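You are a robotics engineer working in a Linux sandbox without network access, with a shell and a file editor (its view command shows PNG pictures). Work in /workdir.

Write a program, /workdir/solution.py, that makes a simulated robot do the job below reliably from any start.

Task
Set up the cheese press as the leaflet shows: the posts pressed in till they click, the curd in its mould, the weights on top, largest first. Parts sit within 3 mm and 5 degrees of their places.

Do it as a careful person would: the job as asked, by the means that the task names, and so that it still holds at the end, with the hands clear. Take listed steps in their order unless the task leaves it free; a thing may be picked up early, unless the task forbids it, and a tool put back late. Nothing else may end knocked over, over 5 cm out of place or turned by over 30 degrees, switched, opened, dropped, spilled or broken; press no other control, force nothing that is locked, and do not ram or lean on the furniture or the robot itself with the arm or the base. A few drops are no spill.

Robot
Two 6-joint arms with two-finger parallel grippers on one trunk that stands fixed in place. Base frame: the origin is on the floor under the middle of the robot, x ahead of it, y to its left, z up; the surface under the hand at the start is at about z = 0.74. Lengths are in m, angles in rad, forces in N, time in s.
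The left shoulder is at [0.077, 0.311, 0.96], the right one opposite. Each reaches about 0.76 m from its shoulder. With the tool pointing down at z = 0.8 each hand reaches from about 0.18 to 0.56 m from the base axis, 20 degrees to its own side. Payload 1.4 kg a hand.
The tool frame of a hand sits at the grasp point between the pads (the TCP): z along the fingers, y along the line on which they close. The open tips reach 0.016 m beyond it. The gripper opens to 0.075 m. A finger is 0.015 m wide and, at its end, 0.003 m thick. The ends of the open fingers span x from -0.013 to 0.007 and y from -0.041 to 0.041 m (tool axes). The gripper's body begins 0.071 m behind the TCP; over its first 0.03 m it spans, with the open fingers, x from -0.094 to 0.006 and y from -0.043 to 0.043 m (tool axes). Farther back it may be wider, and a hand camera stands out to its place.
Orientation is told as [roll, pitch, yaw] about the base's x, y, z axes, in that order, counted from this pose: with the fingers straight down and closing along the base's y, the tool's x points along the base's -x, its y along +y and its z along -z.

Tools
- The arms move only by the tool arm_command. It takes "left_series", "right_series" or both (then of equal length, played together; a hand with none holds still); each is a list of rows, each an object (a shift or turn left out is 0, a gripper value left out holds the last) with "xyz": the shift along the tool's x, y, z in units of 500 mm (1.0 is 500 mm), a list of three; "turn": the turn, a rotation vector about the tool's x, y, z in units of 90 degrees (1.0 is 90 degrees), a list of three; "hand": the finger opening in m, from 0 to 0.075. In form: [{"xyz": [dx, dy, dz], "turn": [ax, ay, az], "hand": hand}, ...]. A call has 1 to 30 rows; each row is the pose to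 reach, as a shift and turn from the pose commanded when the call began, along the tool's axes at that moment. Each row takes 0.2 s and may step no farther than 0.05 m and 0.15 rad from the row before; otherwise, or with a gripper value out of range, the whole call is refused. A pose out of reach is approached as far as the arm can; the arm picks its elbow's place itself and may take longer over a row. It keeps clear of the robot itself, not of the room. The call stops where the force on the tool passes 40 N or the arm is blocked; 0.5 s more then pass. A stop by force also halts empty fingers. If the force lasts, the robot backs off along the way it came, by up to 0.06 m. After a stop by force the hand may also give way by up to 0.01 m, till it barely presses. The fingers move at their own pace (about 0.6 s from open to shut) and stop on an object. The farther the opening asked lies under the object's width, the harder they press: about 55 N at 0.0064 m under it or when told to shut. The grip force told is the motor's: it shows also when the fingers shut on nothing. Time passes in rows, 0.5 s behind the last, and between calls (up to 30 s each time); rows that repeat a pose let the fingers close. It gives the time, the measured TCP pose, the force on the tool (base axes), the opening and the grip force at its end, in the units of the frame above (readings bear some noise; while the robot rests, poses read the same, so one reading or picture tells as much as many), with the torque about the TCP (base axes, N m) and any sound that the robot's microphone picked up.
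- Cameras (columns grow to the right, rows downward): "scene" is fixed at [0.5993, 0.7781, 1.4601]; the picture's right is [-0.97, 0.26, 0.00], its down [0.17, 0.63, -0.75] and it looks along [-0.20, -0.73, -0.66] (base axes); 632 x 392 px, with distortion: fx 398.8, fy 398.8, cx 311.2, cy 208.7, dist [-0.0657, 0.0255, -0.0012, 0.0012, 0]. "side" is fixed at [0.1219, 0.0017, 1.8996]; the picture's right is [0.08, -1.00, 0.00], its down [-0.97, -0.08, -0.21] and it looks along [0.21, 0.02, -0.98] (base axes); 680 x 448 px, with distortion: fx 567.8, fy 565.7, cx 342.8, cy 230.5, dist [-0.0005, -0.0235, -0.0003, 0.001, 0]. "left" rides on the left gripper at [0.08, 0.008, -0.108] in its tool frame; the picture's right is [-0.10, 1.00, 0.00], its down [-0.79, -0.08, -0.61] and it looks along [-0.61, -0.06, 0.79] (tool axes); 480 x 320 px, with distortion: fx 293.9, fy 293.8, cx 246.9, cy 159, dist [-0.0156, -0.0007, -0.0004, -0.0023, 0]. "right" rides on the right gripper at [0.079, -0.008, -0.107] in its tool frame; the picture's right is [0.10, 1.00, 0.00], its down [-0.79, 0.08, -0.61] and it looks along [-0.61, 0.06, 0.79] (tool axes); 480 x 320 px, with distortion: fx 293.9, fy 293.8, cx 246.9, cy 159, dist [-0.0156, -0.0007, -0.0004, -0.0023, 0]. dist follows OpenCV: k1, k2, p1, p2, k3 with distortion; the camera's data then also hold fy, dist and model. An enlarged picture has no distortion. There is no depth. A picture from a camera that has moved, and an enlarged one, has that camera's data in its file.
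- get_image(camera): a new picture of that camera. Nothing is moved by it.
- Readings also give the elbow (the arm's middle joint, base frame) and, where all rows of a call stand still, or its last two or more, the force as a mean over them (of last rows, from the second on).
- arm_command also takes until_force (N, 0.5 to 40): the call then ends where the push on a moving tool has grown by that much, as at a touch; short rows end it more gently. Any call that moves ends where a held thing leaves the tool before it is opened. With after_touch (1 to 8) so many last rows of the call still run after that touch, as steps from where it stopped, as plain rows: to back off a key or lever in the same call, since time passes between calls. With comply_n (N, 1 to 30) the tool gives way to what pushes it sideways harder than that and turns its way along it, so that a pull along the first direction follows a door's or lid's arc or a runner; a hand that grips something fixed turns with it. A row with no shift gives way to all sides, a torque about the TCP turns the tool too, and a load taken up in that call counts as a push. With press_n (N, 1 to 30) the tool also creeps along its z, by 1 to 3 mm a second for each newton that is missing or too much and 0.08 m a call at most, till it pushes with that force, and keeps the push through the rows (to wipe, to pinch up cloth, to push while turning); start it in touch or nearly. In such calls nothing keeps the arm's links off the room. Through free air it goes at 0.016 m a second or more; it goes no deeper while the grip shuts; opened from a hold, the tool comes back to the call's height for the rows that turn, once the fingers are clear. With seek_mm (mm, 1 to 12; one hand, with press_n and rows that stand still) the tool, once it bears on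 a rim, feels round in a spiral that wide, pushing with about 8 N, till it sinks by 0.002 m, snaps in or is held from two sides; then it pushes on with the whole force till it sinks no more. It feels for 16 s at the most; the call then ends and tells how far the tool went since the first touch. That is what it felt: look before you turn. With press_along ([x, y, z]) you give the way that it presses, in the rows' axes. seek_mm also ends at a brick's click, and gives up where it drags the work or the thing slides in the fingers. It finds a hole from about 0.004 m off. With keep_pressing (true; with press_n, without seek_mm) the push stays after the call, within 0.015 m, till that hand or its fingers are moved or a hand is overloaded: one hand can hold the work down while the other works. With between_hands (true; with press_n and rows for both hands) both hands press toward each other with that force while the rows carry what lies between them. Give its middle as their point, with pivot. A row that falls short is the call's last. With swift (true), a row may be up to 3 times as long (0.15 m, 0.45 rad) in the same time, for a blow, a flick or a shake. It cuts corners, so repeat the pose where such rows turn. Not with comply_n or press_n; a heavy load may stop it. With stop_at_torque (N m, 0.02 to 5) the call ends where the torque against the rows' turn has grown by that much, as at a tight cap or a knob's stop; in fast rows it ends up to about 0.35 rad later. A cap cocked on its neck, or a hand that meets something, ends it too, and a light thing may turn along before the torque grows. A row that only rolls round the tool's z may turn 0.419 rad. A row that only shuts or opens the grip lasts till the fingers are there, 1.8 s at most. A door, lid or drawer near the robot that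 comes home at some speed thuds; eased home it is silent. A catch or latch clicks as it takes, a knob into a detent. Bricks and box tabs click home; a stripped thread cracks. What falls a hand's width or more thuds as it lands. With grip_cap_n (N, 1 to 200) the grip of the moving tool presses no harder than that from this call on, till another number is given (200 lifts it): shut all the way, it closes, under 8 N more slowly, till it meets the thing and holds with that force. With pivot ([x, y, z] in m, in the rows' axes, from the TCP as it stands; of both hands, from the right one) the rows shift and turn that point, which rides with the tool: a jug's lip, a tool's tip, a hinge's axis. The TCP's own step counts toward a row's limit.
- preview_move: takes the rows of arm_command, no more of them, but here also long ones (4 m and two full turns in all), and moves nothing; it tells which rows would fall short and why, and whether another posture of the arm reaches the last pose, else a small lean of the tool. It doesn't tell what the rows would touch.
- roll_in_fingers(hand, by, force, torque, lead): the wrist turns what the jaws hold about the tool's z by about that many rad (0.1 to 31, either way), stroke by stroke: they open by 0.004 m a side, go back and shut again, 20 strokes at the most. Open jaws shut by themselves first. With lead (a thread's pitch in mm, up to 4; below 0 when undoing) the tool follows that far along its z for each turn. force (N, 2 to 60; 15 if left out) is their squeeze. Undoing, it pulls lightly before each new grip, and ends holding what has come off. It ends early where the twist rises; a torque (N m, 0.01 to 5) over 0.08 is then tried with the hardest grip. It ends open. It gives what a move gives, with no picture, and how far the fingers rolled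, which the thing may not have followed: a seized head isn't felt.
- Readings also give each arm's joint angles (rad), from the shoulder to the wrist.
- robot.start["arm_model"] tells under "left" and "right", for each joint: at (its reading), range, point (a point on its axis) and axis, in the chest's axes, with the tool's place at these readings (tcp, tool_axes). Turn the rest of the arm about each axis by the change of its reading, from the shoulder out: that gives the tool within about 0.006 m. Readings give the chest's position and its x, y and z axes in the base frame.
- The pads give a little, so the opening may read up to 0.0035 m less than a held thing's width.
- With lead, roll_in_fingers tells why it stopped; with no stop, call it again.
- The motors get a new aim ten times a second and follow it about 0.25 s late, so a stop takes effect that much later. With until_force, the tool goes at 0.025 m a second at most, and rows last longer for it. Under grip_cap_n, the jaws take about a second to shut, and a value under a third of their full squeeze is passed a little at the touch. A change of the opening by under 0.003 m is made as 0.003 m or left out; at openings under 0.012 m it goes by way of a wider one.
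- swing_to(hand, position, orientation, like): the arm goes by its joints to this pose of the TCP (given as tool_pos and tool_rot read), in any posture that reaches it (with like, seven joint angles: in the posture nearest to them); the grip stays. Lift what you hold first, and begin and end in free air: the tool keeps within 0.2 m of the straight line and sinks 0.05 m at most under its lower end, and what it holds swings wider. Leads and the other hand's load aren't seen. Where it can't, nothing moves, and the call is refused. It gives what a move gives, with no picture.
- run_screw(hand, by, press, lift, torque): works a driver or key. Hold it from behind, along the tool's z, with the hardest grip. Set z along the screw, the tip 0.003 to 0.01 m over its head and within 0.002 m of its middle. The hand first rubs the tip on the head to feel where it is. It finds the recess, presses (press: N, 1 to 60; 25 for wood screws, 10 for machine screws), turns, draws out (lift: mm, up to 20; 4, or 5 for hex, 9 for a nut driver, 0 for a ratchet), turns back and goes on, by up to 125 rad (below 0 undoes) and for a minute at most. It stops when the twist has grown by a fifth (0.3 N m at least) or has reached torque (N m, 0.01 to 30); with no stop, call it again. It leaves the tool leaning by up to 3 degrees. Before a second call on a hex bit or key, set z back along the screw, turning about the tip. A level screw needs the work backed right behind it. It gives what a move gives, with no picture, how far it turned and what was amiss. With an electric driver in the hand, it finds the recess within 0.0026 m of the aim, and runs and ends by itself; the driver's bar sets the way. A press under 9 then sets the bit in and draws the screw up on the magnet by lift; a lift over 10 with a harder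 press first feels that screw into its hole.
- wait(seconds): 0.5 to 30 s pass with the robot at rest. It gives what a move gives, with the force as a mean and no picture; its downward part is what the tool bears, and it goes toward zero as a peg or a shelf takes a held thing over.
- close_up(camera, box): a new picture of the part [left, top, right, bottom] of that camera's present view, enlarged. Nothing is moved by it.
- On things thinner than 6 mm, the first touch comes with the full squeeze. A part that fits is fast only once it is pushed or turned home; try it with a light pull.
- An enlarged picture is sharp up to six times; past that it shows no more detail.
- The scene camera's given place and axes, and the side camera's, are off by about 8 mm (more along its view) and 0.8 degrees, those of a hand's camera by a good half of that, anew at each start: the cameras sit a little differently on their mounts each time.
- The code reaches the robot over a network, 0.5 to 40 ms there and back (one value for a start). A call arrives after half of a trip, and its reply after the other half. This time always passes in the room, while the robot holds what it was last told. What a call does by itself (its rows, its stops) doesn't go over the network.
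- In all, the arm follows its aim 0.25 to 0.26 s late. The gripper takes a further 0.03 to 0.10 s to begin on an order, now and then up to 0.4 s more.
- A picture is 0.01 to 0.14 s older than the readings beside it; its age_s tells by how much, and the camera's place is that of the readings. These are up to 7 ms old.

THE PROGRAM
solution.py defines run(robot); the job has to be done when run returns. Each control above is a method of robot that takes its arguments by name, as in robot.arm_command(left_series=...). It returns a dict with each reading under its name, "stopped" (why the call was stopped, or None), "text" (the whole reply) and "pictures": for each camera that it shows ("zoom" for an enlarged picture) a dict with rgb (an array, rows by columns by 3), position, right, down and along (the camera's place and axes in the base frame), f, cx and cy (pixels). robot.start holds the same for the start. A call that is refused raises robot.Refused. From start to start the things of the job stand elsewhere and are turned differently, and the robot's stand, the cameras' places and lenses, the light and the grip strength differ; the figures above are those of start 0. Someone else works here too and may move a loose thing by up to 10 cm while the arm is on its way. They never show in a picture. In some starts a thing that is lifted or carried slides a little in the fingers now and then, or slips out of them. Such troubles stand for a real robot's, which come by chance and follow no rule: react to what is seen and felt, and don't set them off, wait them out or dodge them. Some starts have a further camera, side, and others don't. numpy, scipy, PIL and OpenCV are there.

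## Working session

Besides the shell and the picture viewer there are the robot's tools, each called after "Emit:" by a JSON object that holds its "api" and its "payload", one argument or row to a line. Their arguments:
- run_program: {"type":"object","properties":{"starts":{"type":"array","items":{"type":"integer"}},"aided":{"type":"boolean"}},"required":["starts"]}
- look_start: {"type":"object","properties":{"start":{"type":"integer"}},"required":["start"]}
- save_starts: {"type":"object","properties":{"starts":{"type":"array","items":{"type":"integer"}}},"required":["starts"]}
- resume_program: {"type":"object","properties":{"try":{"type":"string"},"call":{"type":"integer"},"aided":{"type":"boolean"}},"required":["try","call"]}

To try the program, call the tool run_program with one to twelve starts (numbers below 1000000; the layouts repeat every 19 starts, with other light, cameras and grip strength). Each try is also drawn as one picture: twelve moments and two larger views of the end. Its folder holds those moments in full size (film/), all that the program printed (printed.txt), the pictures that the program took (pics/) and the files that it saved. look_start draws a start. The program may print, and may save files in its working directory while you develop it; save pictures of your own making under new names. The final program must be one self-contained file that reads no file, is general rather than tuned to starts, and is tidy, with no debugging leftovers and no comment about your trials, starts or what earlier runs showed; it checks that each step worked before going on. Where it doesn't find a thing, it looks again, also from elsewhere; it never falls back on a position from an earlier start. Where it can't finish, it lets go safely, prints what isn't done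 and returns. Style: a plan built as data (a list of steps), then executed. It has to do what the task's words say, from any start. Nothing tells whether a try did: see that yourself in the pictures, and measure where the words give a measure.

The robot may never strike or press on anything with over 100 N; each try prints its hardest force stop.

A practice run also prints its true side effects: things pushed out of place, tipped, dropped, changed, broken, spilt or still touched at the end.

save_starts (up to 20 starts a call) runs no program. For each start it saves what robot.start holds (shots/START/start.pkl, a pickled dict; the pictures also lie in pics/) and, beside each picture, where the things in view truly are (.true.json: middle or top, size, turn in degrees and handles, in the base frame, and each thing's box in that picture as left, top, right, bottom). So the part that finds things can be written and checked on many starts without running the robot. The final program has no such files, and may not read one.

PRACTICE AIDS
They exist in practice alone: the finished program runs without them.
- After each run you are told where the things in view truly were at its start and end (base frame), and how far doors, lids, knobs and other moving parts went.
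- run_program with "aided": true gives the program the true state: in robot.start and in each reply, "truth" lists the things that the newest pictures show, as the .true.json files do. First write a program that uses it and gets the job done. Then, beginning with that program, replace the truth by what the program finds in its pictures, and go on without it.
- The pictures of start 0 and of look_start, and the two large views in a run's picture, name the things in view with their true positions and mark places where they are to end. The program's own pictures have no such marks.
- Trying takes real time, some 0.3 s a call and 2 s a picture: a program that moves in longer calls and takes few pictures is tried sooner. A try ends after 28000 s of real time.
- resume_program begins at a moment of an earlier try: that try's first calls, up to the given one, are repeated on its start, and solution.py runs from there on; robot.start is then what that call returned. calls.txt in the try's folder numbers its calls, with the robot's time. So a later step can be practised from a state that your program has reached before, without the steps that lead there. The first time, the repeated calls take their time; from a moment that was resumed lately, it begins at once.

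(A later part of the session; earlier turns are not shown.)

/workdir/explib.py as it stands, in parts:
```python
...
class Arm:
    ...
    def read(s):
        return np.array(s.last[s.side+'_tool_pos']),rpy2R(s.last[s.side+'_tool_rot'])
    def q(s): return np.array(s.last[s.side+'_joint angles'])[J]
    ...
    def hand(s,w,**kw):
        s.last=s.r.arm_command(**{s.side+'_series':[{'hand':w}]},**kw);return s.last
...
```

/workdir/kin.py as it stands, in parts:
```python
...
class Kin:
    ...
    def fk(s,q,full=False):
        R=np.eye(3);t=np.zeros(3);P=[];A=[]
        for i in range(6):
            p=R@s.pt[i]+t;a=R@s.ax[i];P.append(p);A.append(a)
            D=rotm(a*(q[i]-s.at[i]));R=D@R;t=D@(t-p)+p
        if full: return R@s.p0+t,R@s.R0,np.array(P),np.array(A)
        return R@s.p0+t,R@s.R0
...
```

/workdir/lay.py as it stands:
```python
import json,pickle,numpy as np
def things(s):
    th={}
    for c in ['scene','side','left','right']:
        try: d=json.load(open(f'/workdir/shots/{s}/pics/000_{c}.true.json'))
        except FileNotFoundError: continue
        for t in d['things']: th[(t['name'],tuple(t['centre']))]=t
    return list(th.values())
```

View /workdir/v/side_6.png

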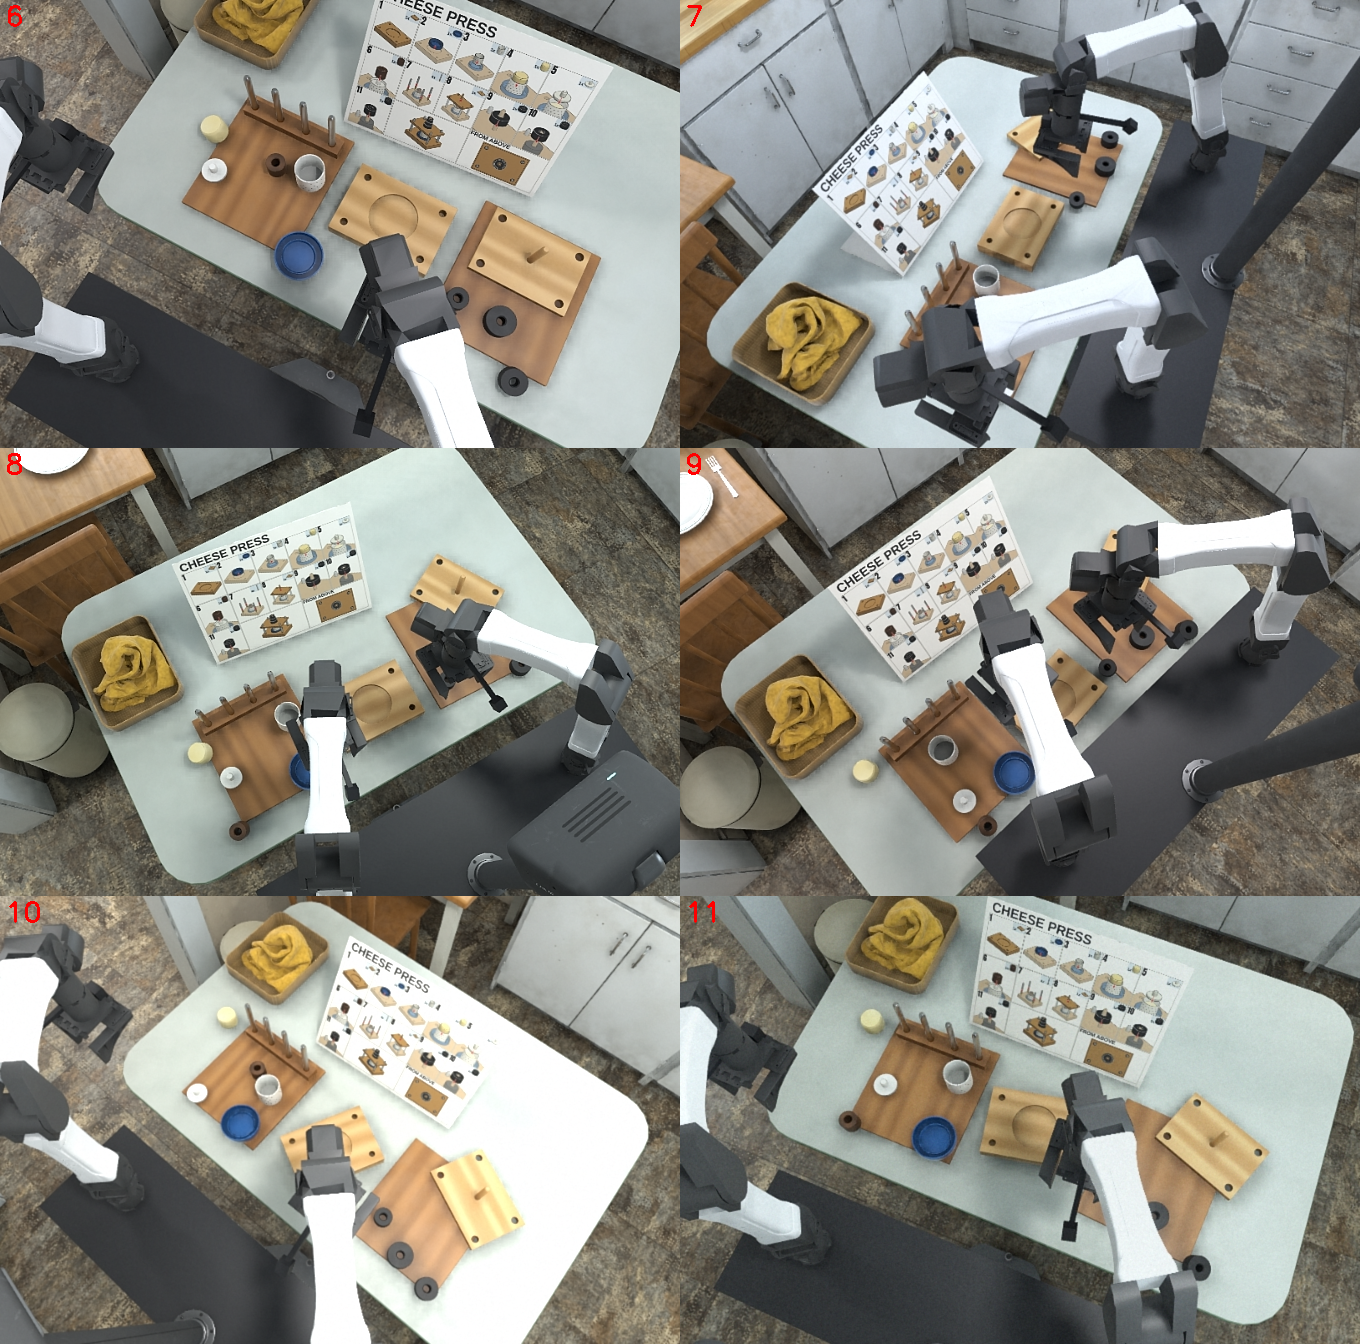

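```bash
cd /workdir; python - <<'E'
from lay import *
import collections
for s in range(19):
    th=things(s);g=lambda n:[t for t in th if n in t['name']]
    f=lambda t:'%.3f %+.3f'%tuple(t['centre'][:2])
    print(s,'base',f(g('base')[0]),int(g('base')[0]['yaw']),'| plate',f(g('plate')[0]),int(g('plate')[0]['yaw']),g('plate')[0]['tilt'],'| rack %.3f %.3f'%tuple(np.mean([t['centre'][:2] for t in g('post')],0)),'| curd',f(g('curd')[0]),'minx L %.3f R %.3f'%(min(t['centre'][0] for n in('dish','mould','foll','push') for t in g(n)),min(t['centre'][0] for t in g('weight'))),g('leaflet'))
from kin import *
G=[]
for s in range(19):
  st=pickle.load(open(f'shots/{s}/start.pkl','rb'))
  for side in('left','right'):
    k=Kin(st,side);p,R,P,A=k.fk(np.array([0,0,1,1,1,0])*np.pi/2,True);c=np.array(st['chest position'])
    G.append(np.r_[(P-c)[:,[0,2]].ravel(),(p-c)[[0,2]],abs(p[1])])
print(np.round(np.mean(G,0)*1e3,1));print(np.round(np.std(G,0)*1e3,1))
E
```

```text
0 base 0.355 -0.038 177 | plate 0.515 -0.384 116 0 | rack 0.510 0.230 | curd 0.495 +0.408 minx L 0.325 R 0.278 []
1 base 0.284 +0.072 159 | plate 0.441 -0.311 -60 0 | rack 0.465 0.326 | curd 0.480 +0.508 minx L 0.273 R 0.213 []
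2 base 0.430 -0.002 -76 | plate 0.581 -0.349 177 0 | rack 0.610 0.280 | curd 0.531 +0.385 minx L 0.399 R 0.356 []
3 base 0.359 -0.107 -119 | plate 0.468 -0.383 -91 0 | rack 0.510 0.180 | curd 0.490 +0.322 minx L 0.322 R 0.245 []
4 base 0.363 +0.017 -100 | plate 0.417 -0.260 -90 0 | rack 0.460 0.280 | curd 0.488 +0.455 minx L 0.240 R 0.264 [{'name': 'cheese press leaflet', 'centre': [0.645, -0.03, 0.873], 'size': [0.42, 0.193, 0.265], 'yaw': -81.0, 'tilt': 0, 'foot_top_z': [0.74, 1.005], 'box': [153, 182, 442, 325]}]
5 base 0.440 +0.047 -107 | plate 0.568 -0.229 -84 0 | rack 0.611 0.323 | curd 0.576 +0.495 minx L 0.395 R 0.347 []
6 base 0.525 +0.010 -90 | plate 0.574 -0.262 -91 0 | rack 0.610 0.280 | curd 0.530 +0.422 minx L 0.374 R 0.348 []
7 base 0.425 +0.010 -90 | plate 0.506 -0.341 -112 0 | rack 0.510 0.280 | curd 0.517 +0.457 minx L 0.279 R 0.297 []
8 base 0.411 +0.008 88 | plate 0.562 -0.335 -152 0 | rack 0.560 0.280 | curd 0.508 +0.418 minx L 0.303 R 0.318 []
9 base 0.298 +0.077 -84 | plate 0.433 -0.307 114 0 | rack 0.460 0.330 | curd 0.471 +0.503 minx L 0.196 R 0.205 []
10 base 0.437 +0.054 152 | plate 0.560 -0.284 63 0 | rack 0.560 0.330 | curd 0.546 +0.511 minx L 0.337 R 0.320 []
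11 base 0.456 +0.015 102 | plate 0.567 -0.351 -111 0 | rack 0.560 0.280 | curd 0.553 +0.458 minx L 0.317 R 0.308 []
12 base 0.370 -0.011 0 | plate 0.423 -0.300 -86 0 | rack 0.460 0.230 | curd 0.433 +0.394 minx L 0.221 R 0.228 []
13 base 0.425 +0.019 -93 | plate 0.500 -0.331 166 0 | rack 0.510 0.280 | curd 0.551 +0.441 minx L 0.301 R 0.264 []
14 base 0.308 -0.029 161 | plate 0.467 -0.384 -148 0 | rack 0.460 0.230 | curd 0.501 +0.396 minx L 0.274 R 0.221 []
15 base 0.433 +0.111 164 | plate 0.518 -0.172 -93 0 | rack 0.560 0.380 | curd 0.565 +0.557 minx L 0.326 R 0.305 []
16 base 0.307 +0.114 -148 | plate 0.399 -0.260 -2 0 | rack 0.460 0.380 | curd 0.380 +0.522 minx L 0.198 R 0.203 []
17 base 0.369 -0.095 -21 | plate 0.485 -0.401 -180 0 | rack 0.510 0.180 | curd 0.463 +0.360 minx L 0.254 R 0.247 []
18 base 0.465 +0.008 -82 | plate 0.584 -0.324 15 0 | rack 0.560 0.280 | curd 0.516 +0.450 minx L 0.344 R 0.305 []
[ 60.  -40.9  80.    0.   80.  264.  325.  324.  364.5 250.  325.  214.7
 281.   83.7 300. ]
[0.1 0.  0.1 0.  0.1 0.  0.1 0.  0.1 0.  0.1 0.  0.1 0.  0.1]
```

```bash
mkdir -p /workdir/src /workdir/old && cd /workdir && mv t[1-9].py explib.py cal.pkl old/ && cp vis.py kin.py old/ && cat > src/a_head.py <<'E'
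"""Set up the cheese press in the order that its leaflet shows.

Each arm first calibrates its joints and its camera on the press's base. The
parts are found by fitting their outlines to the hand cameras' pictures. One
hand then brings a part to its seat while the other watches from the side.
Lengths are in metres and angles in radians; shapes are written in millimetres.
"""
import itertools
from dataclasses import dataclass
from functools import lru_cache

import cv2
import numpy as np
from scipy.optimize import least_squares
from scipy.spatial import ConvexHull
from scipy.spatial.transform import Rotation

MM = 1e-3
DEG = np.pi / 180
X, Y, Z = np.eye(3)


class Trouble(Exception):
    """A step did not go as it should."""


# ---------------------------------------------------------------- poses

def turn(vector):
    """The rotation matrix of a rotation vector, or of each of many."""
    vector = np.asarray(vector, float)
    if vector.ndim == 1:
        return cv2.Rodrigues(vector)[0]
    return Rotation.from_rotvec(vector.reshape(-1, 3)).as_matrix().reshape(vector.shape + (3,))


def about(axis, angle):
    return turn(np.multiply.outer(angle, axis))


def pose(place=(0, 0, 0), axes=np.eye(3)):
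    place, axes = np.asarray(place, float), np.asarray(axes, float)
    T = np.zeros(np.broadcast_shapes(place.shape[:-1], axes.shape[:-2]) + (4, 4))
    T[..., :3, :3], T[..., :3, 3], T[..., 3, 3] = axes, place, 1
    return T


inv = np.linalg.inv


def apply(T, points):
    points = np.asarray(points, float)
    if T.ndim == 2:
        return points @ T[:3, :3].T + T[:3, 3]
    return points @ np.swapaxes(T[..., :3, :3], -1, -2) + T[..., None, :3, 3]


def raised(T, height):
    return pose(np.multiply.outer(height, Z)) @ T


def nudged(T, change):
    """T shifted by change[:3] and turned about its own origin by change[3:]."""
    return pose(T[:3, 3] + change[:3], turn(change[3:]) @ T[:3, :3])


def gap(T, origin):
    """The change that nudges origin to T."""
    turned = Rotation.from_matrix(T[:3, :3] @ origin[:3, :3].T).as_rotvec()
    return np.r_[T[:3, 3] - origin[:3, 3], turned]


def norm(vectors):
    return np.linalg.norm(vectors, axis=-1)


def swing(start, end):
    """The least rotation that takes one unit vector to another."""
    axis = np.cross(start, end)
    return turn(axis / (norm(axis) + 1e-12) * np.arctan2(norm(axis), start @ end))


def lean(T):
    return np.arccos(np.clip(T[2, 2], -1, 1))


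def spread(shift, angle):
    """Six standard deviations from millimetres and degrees, each one number or three."""
    return np.r_[np.ones(3) * shift * MM, np.ones(3) * angle * DEG]


E
cat > src/b_shapes.py <<'E'
# ---------------------------------------------------------------- shapes
# Each shape gives its edges as seen from an eye (points and tangents), tells
# which points it hides from an eye, and how far points are from its surface.

def circle(radius, height, count, centre=(0, 0)):
    angle = (np.arange(count) + 0.5) * 2 * np.pi / count
    outward = np.c_[np.cos(angle), np.sin(angle), np.zeros(count)]
    return outward * radius + [*centre, height], outward


def line(start, end, step):
    count = max(1, round(norm(end - start) / step))
    along = (np.arange(count)[:, None] + 0.5) / count
    return start + along * (end - start), np.tile((end - start) / norm(end - start), (count, 1))


def joined(edges):
    edges = list(edges) or [(np.zeros((0, 3)), np.zeros((0, 3)))]
    return [np.concatenate(column) for column in zip(*edges)]


class Convex:
    """The hull of some corners."""

    def __init__(self, corners):
        self.corners = np.array(corners, float) * MM
        faces = np.unique(ConvexHull(self.corners).equations.round(7), axis=0)
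        self.normals, self.offsets = faces[:, :3], faces[:, 3]
        self.middle = (self.corners.min(0) + self.corners.max(0)) / 2
        self.size = norm(self.corners - self.middle).max()

    def hides(self, points, eye, margin):
        near = points @ self.normals.T + self.offsets - margin
        far = self.normals @ eye + self.offsets - margin
        with np.errstate(divide='ignore', invalid='ignore'):
            crossing = near / (near - far)
        enters = np.where((near > 0) & (far <= 0), crossing, 0).max(1)
        leaves = np.where((near <= 0) & (far > 0), crossing, 1).min(1)
        return (enters < leaves) & ~((near > 0) & (far > 0)).any(1)

    def distance(self, points):
        return (points @ self.normals.T + self.offsets).max(-1)


def box(x, y, z):
    return Convex(list(itertools.product(x, y, z)))


class Slab(Convex):
    """A flat block with round holes (x, y, radius) in its top."""

    def __init__(self, length, width, height, holes=()):
        super().__init__(list(itertools.product((-length / 2, length / 2), (-width / 2, width / 2), (0, height))))
        self.holes = np.reshape(holes, (-1, 3)) * MM
        self.height = height * MM
        self.rim = np.array([(1, 1, 1), (-1, 1, 1), (-1, -1, 1), (1, -1, 1)]) * [length / 2, width / 2, height] * MM
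        rim = joined(self.sides(15 * MM))[0]
        self.skin = np.vstack([rim, rim * [1, 1, 0], rim * [0.5, 0.5, 0]])

    def sides(self, step):
        return [line(a, b, step) for a, b in zip(self.rim, np.roll(self.rim, 1, axis=0))]

    def edges(self, eye, step):
        found = self.sides(1.5 * step)
        for x, y, radius in self.holes:
            points, outward = circle(radius, self.height, max(20, int(2 * np.pi * radius / step)), (x, y))
            found.append((points, np.cross(Z, outward)))
        return joined(found)

    def distance(self, points):
        beyond = np.abs(points - self.middle) - (self.rim[0] - self.middle)
        return norm(np.maximum(beyond, 0)) + np.minimum(beyond.max(-1), 0)


class Lathe:
    """A round body. Its profile (radius, height) runs from the underside outward, up and back in;
    the corners numbered in creases show as lines even where they are not on the silhouette."""

    def __init__(self, profile, creases=()):
        self.profile, self.creases = np.array(profile, float) * MM, creases
        steps = np.diff(self.profile, axis=0)
        self.lengths = norm(steps)
        self.runs = steps / self.lengths[:, None]
        self.normals = self.runs[:, ::-1] * [1, -1]
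        self.radius, self.height = self.profile.max(0)
        self.middle, self.size = Z * self.height / 2, np.hypot(self.radius, self.height / 2)
        levels = np.linspace(0, self.height, 2 + int(self.height / 0.02))
        self.skin = np.vstack([circle(self.radius, level, 4 + int(self.radius / 0.003))[0] for level in levels])

    def edges(self, eye, step):
        found = []
        for i, (radius, height) in list(enumerate(self.profile))[1:-1]:
            points, outward = circle(radius, height, max(16, int(2 * np.pi * radius / step)))
            before, after = (n[0] * (outward @ eye - radius) + n[1] * (eye[2] - height) > 0
                             for n in self.normals[i - 1:i + 1])
            convex = self.runs[i - 1] @ self.normals[i] > 0
            shown = ((before != after) & convex) | (before & after & (i in self.creases))
            found.append((points[shown], np.cross(Z, outward[shown])))
        for start, end, normal in zip(self.profile, self.profile[1:], self.normals):
            if normal[0] < 0.2 or norm(end - start) < step / 2:
                continue
            cosine = (start[0] - normal[1] * (eye[2] - start[1]) / normal[0]) / (norm(eye[:2]) + 1e-9)
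            if abs(cosine) < 1:
                for angle in np.arctan2(eye[1], eye[0]) + np.array([-1, 1]) * np.arccos(cosine):
                    plane = np.array([[np.cos(angle), np.sin(angle), 0], Z])
                    found.append(line(start @ plane, end @ plane, step))
        return joined(found)

    def hides(self, points, eye, margin):
        depth = norm(eye - points)[:, None]
        way = (eye - points) / depth
        start = self.profile[:-1] + self.normals * margin
        flat = np.abs(self.normals[:, 0]) < 1e-6
        slope = -self.normals[:, 1] / np.where(flat, 1, self.normals[:, 0])
        pp, pw, ww = ((a[:, :2] * b[:, :2]).sum(1)[:, None] for a, b in ((points, points), (points, way), (way, way)))
        r0, r1 = start[:, 0] + slope * (points[:, 2:] - start[:, 1]), slope * way[:, 2:]
        a, b, c = ww - r1 * r1, pw - r0 * r1, pp - r0 * r0
        hidden = np.zeros(len(points), bool)
        with np.errstate(divide='ignore', invalid='ignore'):
            for sign in (-1, 1):
                t = np.where(flat, (start[:, 1] - points[:, 2:]) / way[:, 2:], (sign * np.sqrt(b * b - a * c) - b) / a)
                radius = np.sqrt(pp + 2 * t * pw + t * t * ww) - start[:, 0]
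                height = points[:, 2:] + t * way[:, 2:] - start[:, 1]
                along = radius * self.runs[:, 0] + height * self.runs[:, 1]
                off = radius * self.normals[:, 0] + height * self.normals[:, 1]
                within = (along > -margin) & (along < self.lengths + margin) & (np.abs(off) < 1e-5)
                hidden |= (within & (t > 0.4 * MM) & (t < depth)).any(1)
        return hidden

    def distance(self, points):
        radius, height = norm(points[..., :2]), points[..., 2]
        least, inside = np.inf, False
        for (r, z), (dr, dz), length in zip(self.profile, self.runs, self.lengths):
            along = np.clip((radius - r) * dr + (height - z) * dz, 0, length)
            least = np.minimum(least, np.hypot(radius - r - along * dr, height - z - along * dz))
            if dz:
                inside = inside ^ (((z > height) != (z + length * dz > height)) & (radius < r + (height - z) * dr / dz))
        return np.where(inside, -least, least)


class Wire:
    """Bare edges that hide nothing."""

    def __init__(self, *lines):
        self.lines = [np.array(points, float) * MM for points in lines]

    def edges(self, eye, step):
        return joined(line(a, b, step) for points in self.lines for a, b in zip(points, points[1:]))

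    def hides(self, points, eye, margin):
        return np.zeros(len(points), bool)


class Group:
    """Shapes fixed to each other, each given with its offset."""

    def __init__(self, *members):
        self.members = [(shape, np.array(offset, float) * MM) for shape, offset in members]
        balls = np.array([(*(shape.middle + offset), shape.size) for shape, offset in self.members])
        self.middle = balls[:, :3].mean(0)
        self.size = (norm(balls[:, :3] - self.middle) + balls[:, 3]).max()

    @property
    def skin(self):
        return np.vstack([shape.skin + offset for shape, offset in self.members])

    def edges(self, eye, step):
        found = [(shape.edges(eye - offset, step), offset) for shape, offset in self.members]
        return joined((points + offset, tangents) for (points, tangents), offset in found)

    def hides(self, points, eye, margin):
        return np.any([shape.hides(points - offset, eye - offset, margin) for shape, offset in self.members], axis=0)

    def distance(self, points):
        return np.min([shape.distance(points - offset) for shape, offset in self.members], axis=0)


@dataclass(eq=False)
class Thing:
    """A shape at a pose. The origin of a part is the middle of its foot."""
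    shape: object
    pose: np.ndarray
    name: str = ''

    @property
    def place(self):
        return self.pose[:3, 3]

    @property
    def middle(self):
        return apply(self.pose, self.shape.middle)


E
cat > src/c_parts.py <<'E'
# ---------------------------------------------------------------- the press and the hand

def bored(radius, height, bore):
    """A ring with chamfered edges."""
    return Lathe([(bore, 2), (10, 0), (radius - 0.8, 0), (radius, 0.8), (radius, height - 0.8),
                  (radius - 0.8, height), (10, height), (bore, height - 2), (bore, 2)], creases=(5, 7))


TABLE, BOARD = 0.74, 0.749
HOLES = [(x, y) for x in (-82, 82) for y in (-52, 52)]
RACK_HOLES = [(0, y) for y in (-90, -30, 30, 90)]

BASE = Slab(210, 150, 35, [(0, 0, 49)] + [(x, y, 6.7) for x, y in HOLES])
DISH = Lathe([(0, 0), (46.5, 0), (47.5, 1), (47.5, 22), (45, 22), (45, 4), (34.5, 4), (34.5, 10), (32.4, 10),
              (30.25, 4), (0, 4)], creases=(3, 4, 7, 8))
MOULD = Lathe([(0, 0), (29.5, 0), (29.5, 56), (27.9, 56), (27.9, 2), (0, 2)], creases=(2, 3))
CURD = Lathe([(0, 0), (22.5, 0), (24.5, 4), (25, 12), (25, 25), (24.5, 33), (22.5, 37), (0, 37)])
FOLLOWER = Lathe([(0, 0), (25.5, 0), (25.5, 7), (8, 7), (8, 22.5), (6, 26.5), (0, 26.5)], creases=(2, 5))
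PUSHER = bored(20, 32, 8.7)
POST = Lathe([(0, 0), (5.5, 0), (6.5, 2), (6.5, 24.9), (7, 25), (7, 127), (5.8, 134), (3.5, 139), (0, 139)], creases=(7,))
PEG = Lathe([(0, 0), (7, 0), (7, 78), (4.5, 86), (0, 86)], creases=(3,))
PLATE = Group((Slab(200, 140, 14, [(x, y, 8.5) for x, y in HOLES]), (0, 0, 0)), (PEG, (0, 0, 14)))
LARGE, MIDDLE, SMALL = (bored(radius, 26.3, 7.9) for radius in (29, 25, 21))
RACK = Slab(30, 220, 22)

# A finger's cross-sections in the tool frame: z, the x of its far edge, its thickness. Its near face is at x = 7.
FINGER = [(16, -7, 2.3), (6, -13, 3.6), (-5, -22, 5.6), (-15, -31, 7.9), (-25, -41, 12.1), (-35, -51, 16.3),
          (-46, -64, 20), (-56, -90, 23), (-68, -92, 23)]


@lru_cache(maxsize=None)
def hand_shape(opening_mm):
    pieces = [box((-94, 6), (-50, 50), (-101, -71)), box((-78, -10), (-32, 32), (-200, -101)),
              box((-10, 95), (-20, 20), (-128, -112))]
    for side, (first, last) in itertools.product((-1, 1), ((0, 3), (2, 6), (5, 9))):
        pieces.append(Convex([(x, side * (opening_mm / 2 + out), z) for z, far, thickness in FINGER[first:last]
                              for x, out in ((7, 0), (7, thickness), (far, 0), (far, thickness))]))
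    return Group(*((piece, (0, 0, 0)) for piece in pieces))


@lru_cache(maxsize=None)
def hand_balls(opening_mm):
    """Balls (x, y, z, radius) that fill the fingers, the gripper's body, the wrist and, last, the camera."""
    balls = []
    for side, (z, far, thickness) in itertools.product((-1, 1), FINGER):
        radius = thickness / 2
        for x in np.linspace(far + radius, 7 - radius, 2 + int((7 - far) / (thickness + 8))):
            balls.append((x, side * (opening_mm / 2 + radius), min(z, 16 - radius), radius))
    balls += [(x, y, -86, 15) for x in np.linspace(-79, -7, 5) for y in np.linspace(-36, 36, 5)]
    balls += [(-44, 0, z, 40) for z in (-125, -165)]
    balls += [(x, 0, -118, 10) for x in (5, 25, 45, 65)] + [(86, 0, -114, 22)]
    return np.array(balls) * MM


E
cat > src/d_kinematics.py <<'E'
# ---------------------------------------------------------------- kinematics
# Joint angles: swivel, shoulder, elbow, wrist pitch, wrist yaw, roll.

SHOULDER_OFFSET, UPPER_ARM, FOREARM, WRIST_LINK = 0.02, 0.264, 0.25224, 0.074
FOREARM_BEND = 0.24017
WRIST_TO_TCP = np.array([0.044, 0, 0.1663])
FINGERS_DOWN = np.diag([-1.0, 1, -1])
JOINT_RANGE = np.array([(-2.5, 2.5), (-1.53, 2.05), (0.45, 3.05), (-1.535, 1.535), (-1.535, 1.535), (-2.059, 2.059)])


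def forward(axis, q):
    """The tool's pose and the places of shoulder, elbow, forearm's end and wrist, for an arm on this swivel axis."""
    swivel, shoulder, elbow, wrist, yaw, roll = np.moveaxis(q, -1, 0)
    pitch = shoulder + elbow + wrist - np.pi
    outward = np.stack([np.cos(swivel), np.sin(swivel), 0 * swivel], -1)
    chain = [axis + SHOULDER_OFFSET * outward]
    for length, angle in ((UPPER_ARM, shoulder), (FOREARM, shoulder + elbow - FOREARM_BEND), (-WRIST_LINK, pitch)):
        chain.append(chain[-1] + length * (np.sin(angle)[..., None] * outward + np.cos(angle)[..., None] * Z))
    axes = about(Z, swivel) @ about(Y, pitch) @ about(X, yaw) @ about(Z, roll) @ FINGERS_DOWN
    return pose(chain[-1] + axes @ WRIST_TO_TCP, axes), np.stack(chain, -2)


def backward(axis, T):
    """The joint angles for a pose of the tool. The elbow is straight where the pose is too far."""
    wrist = T[..., :3, 3] - T[..., :3, :3] @ WRIST_TO_TCP - axis
    swivel = np.arctan2(wrist[..., 1], wrist[..., 0])
    M = about(Z, -swivel) @ T[..., :3, :3] @ FINGERS_DOWN
    pitch = np.arctan2(M[..., 0, 2], M[..., 2, 2])
    out = norm(wrist[..., :2]) - SHOULDER_OFFSET + WRIST_LINK * np.sin(pitch)
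    up = wrist[..., 2] + WRIST_LINK * np.cos(pitch)
    bend = np.arccos(np.clip((out ** 2 + up ** 2 - UPPER_ARM ** 2 - FOREARM ** 2) / (2 * UPPER_ARM * FOREARM), -1, 1))
    shoulder = np.arctan2(out, up) - np.arctan2(FOREARM * np.sin(bend), UPPER_ARM + FOREARM * np.cos(bend))
    elbow = bend + FOREARM_BEND
    return np.stack([swivel, shoulder, elbow, pitch + np.pi - shoulder - elbow,
                     -np.arcsin(np.clip(M[..., 1, 2], -1, 1)), np.arctan2(M[..., 1, 0], M[..., 1, 1])], -1)


def pointing(heading, tilt):
    """The tool's axes with the fingers tilted from straight down toward a heading."""
    return about(Z, heading) @ about(Y, -tilt) @ FINGERS_DOWN


def sagged(q, errors):
    """The true joint angles at these readings; errors holds six offsets and the wrist's give under the hand."""
    pitch = q[..., 1:4].sum(-1) - np.pi
    return q + errors[:6] - np.multiply.outer(np.sin(pitch) * errors[6], np.eye(6)[3])


E
cat > build.py <<'E'
import glob,sys
parts=sorted(glob.glob('/workdir/src/[a-y]_*.py'))
text=''.join(open(p).read() for p in parts)
open('/workdir/core.py','w').write(text.rstrip()+'\n')
for extra in sys.argv[1:]: text+='\n\n'+open(extra).read()
open('/workdir/solution.py','w').write(text.rstrip()+'\n')
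E
python build.py; python - <<'E'
from core import *
import pickle
d=pickle.load(open('runs/004_start7/log.pkl','rb'))
E=[]
for x in d['log']:
    s=x['side'];r=x['last'];sg=1 if s=='left' else -1
    T=pose(r[s+'_tool_pos'],Rotation.from_euler('xyz',r[s+'_tool_rot']).as_matrix()@FINGERS_DOWN)
    axis=np.array([0.06,0.3*sg,0.96]);q=backward(axis,T)
    j=np.array(r[s+'_joint angles'])[[0,1,3,4,5,6]];j=(j-[0,0,0,0,np.pi/2,0])*[-sg,1,1,1,sg,sg]
    qc=backward(axis,pose(*x['cmd']))
    E.append(np.r_[q-j,gap(forward(axis,q)[0],T)[:3]])
    if s=='left': print(x['tag'],np.round((qc-q)*1e3,1), np.round((q-prev)*1e3,1) if E[1:] else '')
    prev=q
print(np.round(np.mean(E,0)*1e3,2),np.round(np.std(E,0)*1e3,2))
E
grep -n "view(" runs/004_start7/solution.py | head; grep -n "for .* in \[" runs/004_start7/solution.py | head
```

```text
cal [ -4.6   7.7 -10.8   8.5   7.    6.3] 
cal [ 5.2 -8.9  4.8  1.2 -4.8 -2. ] [  50.3 -184.9  127.6   23.3 -133.9 -853.8]
cal [ 3.2 -4.3  0.6  0.9 -5.  -5.9] [ 260.7 -244.   432.6 -227.5 -204.1 -956.6]
cal [-1.6  5.7 -7.3  5.6  4.7 -1.5] [ -82.5  212.9 -345.6  199.   170.6  795.1]
cal [ 0.5  6.3 -4.4  1.4 -2.6 -5.3] [  233.5   107.3    27.    -90.4  -338.  -1408.6]
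cal [-3.1 -9.8  6.5 -0.4  4.9  8. ] [-641.  -104.3  111.   -25.1  649.9 2663.8]
cal [ 3.5 -2.5 -2.   0.5 -8.5 -7.8] [  761.5   -20.6   111.8  -193.7  -710.5 -2393.8]
cal [-2.1  4.  -3.2  1.5  5.1  9.8] [-530.5  371.9 -656.5  421.   405.8 1311. ]
cal [ 0.6 -4.   2.8 -0.8 -1.2 -4.5] [  170.    -49.1   159.    -84.    -92.8 -1470.7]
cal [-4.3 -5.1 -1.1 -0.2  6.5  4.4] [-448.5 -305.   436.2 -210.6  486.8 2560.8]
cal [ 1.2 -8.2  5.9 -4.3 -4.3 -5.1] [  41.6 -566.9  699.5 -494.7  -96.6 -765. ]
cal [ 0.8  3.2 -5.4  5.6 -3.1 -6.1] [  696.    299.4  -451.6   340.1  -659.5 -1415. ]
cal [ -3.    7.9 -10.6   6.5   5.8   5.9] [-102.4   12.6  -46.    18.4  133.4  256.5]
cal [ -5.5  11.2 -12.8   9.1  -4.1  -6. ] [ -16.   476.7 -603.5  420.1  -29.7 -960.3]
cal [-0.8 -9.1 -0.1  0.2  0.   3.7] [-391.5 -146.3   27.7  -17.7  332.7 2085.6]
cal [ 1.6 -1.9 -1.   1.  -6.4 -2.4] [  312.5   -12.7   232.2  -293.7  -197.4 -1011.5]
cal [ -3.    9.2 -12.    8.1   3.9   5.3] [-277.4   64.8 -288.   323.6  157.   901. ]
cal [-3.9 -4.   1.1 -1.   8.4  3.6] [-344.5 -400.3  729.4 -532.4  349.   479.8]
cal [ 1.1  2.7 -5.   3.1 -5.3  5.5] [ 343.3  356.  -475.9  380.9 -259.5  305.6]
cal [ 5.8  4.9 -3.3  4.8 -5.8 -9.8] [  389.2   140.2  -195.5    49.7  -473.1 -2579.2]
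cal [-2.7 -1.4 -3.2  3.4  5.6  4.8] [-858.4 -300.2  542.  -300.7  878.9 2750.3]
cal [ 2.   2.3 -0.5  0.4 -5.3 -7.7] [  541.9   394.1  -593.4   325.2  -489.2 -2631.6]
cal [ 3.7 -2.8  1.9 -0.3 -8.6 -1.9] [ 468.  -564.8  579.1 -319.6 -365.8  483. ]
cal [-6.5  0.1  7.8 -7.8  5.8  2. ] [-416.3   42.7  134.6 -222.9  367.   953.2]
cal [ 1.9 -9.8  0.8  0.6  1.6 -1.7] [ -82.6 -140.1 -126.5  329.5   96.9  312.7]
cal [ 3.  -2.7  9.4 -4.4 -5.3 -5.7] [  98.   673.  -625.6  181.8 -122.6 -135.6]
cal [  1.1 -10.2   6.8  -2.4  -5.   -6.3] [  86.6 -503.1  671.7 -398.8  -67.8 -489.3]
cal [-4.2  4.3 -6.1  4.5  6.2  7.7] [-298.1  372.6 -480.6  319.8  305.2 1484.1]
cal [ 2.  -8.2  4.5 -3.4 -7.6 -3.3] [  320.6  -354.2   440.4  -319.7  -412.5 -1779.6]
cal [  3.4  11.7 -15.9  10.1  -5.8  -3.5] [ 109.2  367.  -625.4  474.2  -46.4 -729.6]
step [-0.9 -0.5 -6.8  1.8  3.2  1.6] [-243.4   -2.5  256.1 -336.4  195.7 1182.1]
step [-0.3  3.7 -6.6  4.3  2.8 -1. ] [  2.2   2.5 -10.8   1.2  -0.1  -0.2]
step [ 2.2  4.9 -3.8  4.3  2.7 -2.4] [  0.4   5.5 -13.5   3.9  -0.3  -1.4]
step [  4.4   6.8 -11.5  10.2   1.3  -4.6] [ 0.6  4.9 -3.  -2.   0.9 -0.6]
step [ 2.1  0.7 -3.1  5.8  1.5 -3.3] [-0.6 -0.7  2.3  0.4  0.3  1.6]
step [ 1.3 -7.5  3.  -1.   1.8 -0.5] [-2.   1.4  4.6  3.   0.1 -0. ]
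step [-1.  -8.   3.7 -1.3  2.2  1.7] [-0.6 -6.2  9.8 -3.6  0.1  0.6]
step [-1.4 -8.2  1.9 -1.3  3.3  2.1] [-2.5 -6.5 12.2 -3.7 -0.6  2.5]
step [ 1.1 -7.8  2.1 -1.9  2.9 -0.4] [ 1.2 -5.5  7.8 -2.3 -0.2 -1.2]
step [  2.  -10.3   4.8  -2.1   3.3  -3.2] [ 2.8 -2.6  5.3 -2.6 -1.1 -0.8]
step [ 3.3 -9.5  7.5 -3.5  1.1 -4.4] [ 2.5 -5.9  5.2 -1.3  1.6 -2.5]
step [ 3.4 -8.8  3.9 -2.7  1.1 -4.6] [ 3.6 -5.8 11.3 -3.6 -0.6 -3.6]
step [-0.5 -4.1 -3.4 -0.1  1.7 -0.7] [ 0.1  0.3 -0.5  0.2 -0.  -0.1]
step [-2.2 -0.1 -8.7  2.2  2.4  2.9] [-2.1  1.1 -2.5  0.4 -0.   0.1]
step [-2.1  4.9 -4.9  3.4  2.5  2.8] [ -3.8   0.1 -11.8   1.7   0.5   3.8]
step [ 0.1  4.3 -2.3  1.5  1.5  2.6] [ -5.9   5.8 -10.6   4.8   1.7   3.9]
step [-0.2  4.1 -8.   7.3  3.5  2.9] [ 0.3 -0.6 -1.1  1.7 -2.1 -0.3]
step [ -0.8   3.1 -10.    8.3   3.6   3.5] [ 0.6  0.3 -4.8  6.5 -0.1 -0.6]
step [ -1.3   3.9 -12.1   7.6   3.7   4. ] [ 0.5 -1.5 -4.9  8.3 -0.1 -0.5]
step [ -1.    2.8 -13.9   7.6   3.4   2.7] [-0.3  0.5 -5.2  7.6  0.3  1.3]
step [-0.9  3.7 -7.   1.7  3.4  2.6] [-0.1 -0.3  0.1 -1.8  0.   0.1]
step [-3.7  4.8 -0.3 -1.1  4.5  2.4] [ 2.9 -0.5  0.3 -4.8 -1.   0.1]
step [-0.6  5.2  0.3 -2.1  2.6  3.3] [-3.1  0.4  6.2 -6.6  1.8 -0.9]
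step [-2.3  5.2  0.6 -0.4  3.6  3. ] [ 1.7  0.7  6.5 -9.2 -1.   0.3]
rot [ 2.   5.  -2.6  2.2 -4.3 -5.2] [  2.5   0.4   3.   -2.3 -10.7   1.5]
rot [ 4.7  3.5 -0.9  1.1 -9.2 -2. ] [  4.1   2.   -2.1   1.5 -13.8 -10. ]
rot [ 3.6  4.2 -1.6  1.4 -6.6 -7.7] [  8.   -0.1   0.2   0.3 -21.2  -1. ]
rot [ 1.1  2.9  1.  -0.5  2.1 -0.3] [-4.3  0.6 -2.1  1.2  9.9 -0.7]
rot [-3.8  1.   1.2  0.1  6.4  4.4] [-2.   1.5  0.2 -1.  14.4  2. ]
rot [-3.9  1.5  0.  -0.2  9.7  3.6] [-6.7 -0.7  1.4 -0.  15.4  7.6]
rot [-2.5  5.2 -6.2  5.8  3.2  1.2] [ -1.5  14.4 -21.9  21.5   6.6   2.5]
rot [-4.   6.4 -9.2  6.2  0.1  0.8] [  1.5  17.3 -25.6  27.2   3.2   0.4]
rot [-1.4  9.2 -9.6  7.2  0.3  2.2] [ -2.6  16.  -28.8  26.8  -0.1  -1.4]
rot [-2.4 -4.9  0.8 -1.5 -1.9  1.2] [  1.   -4.7  18.8 -19.1   2.1   1. ]
rot [ -1.3 -11.4   7.   -5.6   0.2   2.1] [ -1.  -11.9  22.4 -23.5  -2.2  -0.9]
rot [ 1.1 -9.   6.4 -5.9 -2.1 -0.3] [ -2.4 -20.5  28.7 -27.2   2.2   2.4]
rot [-1.2 -8.6  6.5 -6.5  0.6 -1.7] [  0.5  -0.5  -0.    0.5  -2.4 -14.3]
rot [-2.6 -9.6  2.9 -3.8  0.4 -7.9] [-0.4  0.9  3.8 -2.7  0.5 -9.5]
rot [-0.5 -9.7  2.7 -3.4  0.4 -7.7] [ -4.   -0.    0.5  -0.5   0.4 -15.8]
rot [-1.7 -6.9  2.  -0.5  1.3  2. ] [ 3.  -2.6  0.4 -2.7 -1.2  5.9]
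rot [ 1.  -6.6  1.5 -3.3 -0.6  3. ] [-0.9 -0.2  0.3  2.9  1.6 14.7]
rot [-0.6 -4.9 -2.7  2.1  0.4  2.3] [ 3.4 -1.7  4.2 -5.4 -1.3 16.4]
hand [ 0.6 -4.6 -2.4  1.5  1.   6.1] [-1.2 -0.3 -0.3  0.6 -0.6 -3.8]
hand [-0.3 -4.9  5.3 -5.9  0.5  3. ] [ 0.9  0.3 -7.7  7.3  0.5  3. ]
hand [ 0.5 -5.1  5.4 -5.9  0.5  3.2] [-0.9  0.1 -0.2  0.1 -0.  -0.1]
hand [ 0.3 -5.4  6.3 -6.5  0.   0.5] [ 0.3  0.3 -0.9  0.6  0.5  2.7]
hand [-0.  -5.4  6.4 -6.5  0.1  0.8] [ 0.3  0.1 -0.1  0.  -0.1 -0.3]
hand [ 0.3 -5.4  6.3 -6.5  0.   0.5] [-0.3 -0.1  0.1 -0.   0.1  0.3]
[-0.08  0.04  0.04  0.02  0.03  0.08 -0.    0.    0.  ] [0.72 1.1  1.45 1.3  0.8  0.83 0.   0.   0.  ]
73:    def view(s,target,dist,yawrel,tilt,pix=(247,85)):
96:            p,R=a.view(b,rng.uniform(0.27,0.42),rng.uniform(-80,80),rng.uniform(-5,35),pix=(247+rng.uniform(-40,40),rng.uniform(80,110)))
100:        p,R=a.view(b,0.28,0,10);a.go(p,R)
```

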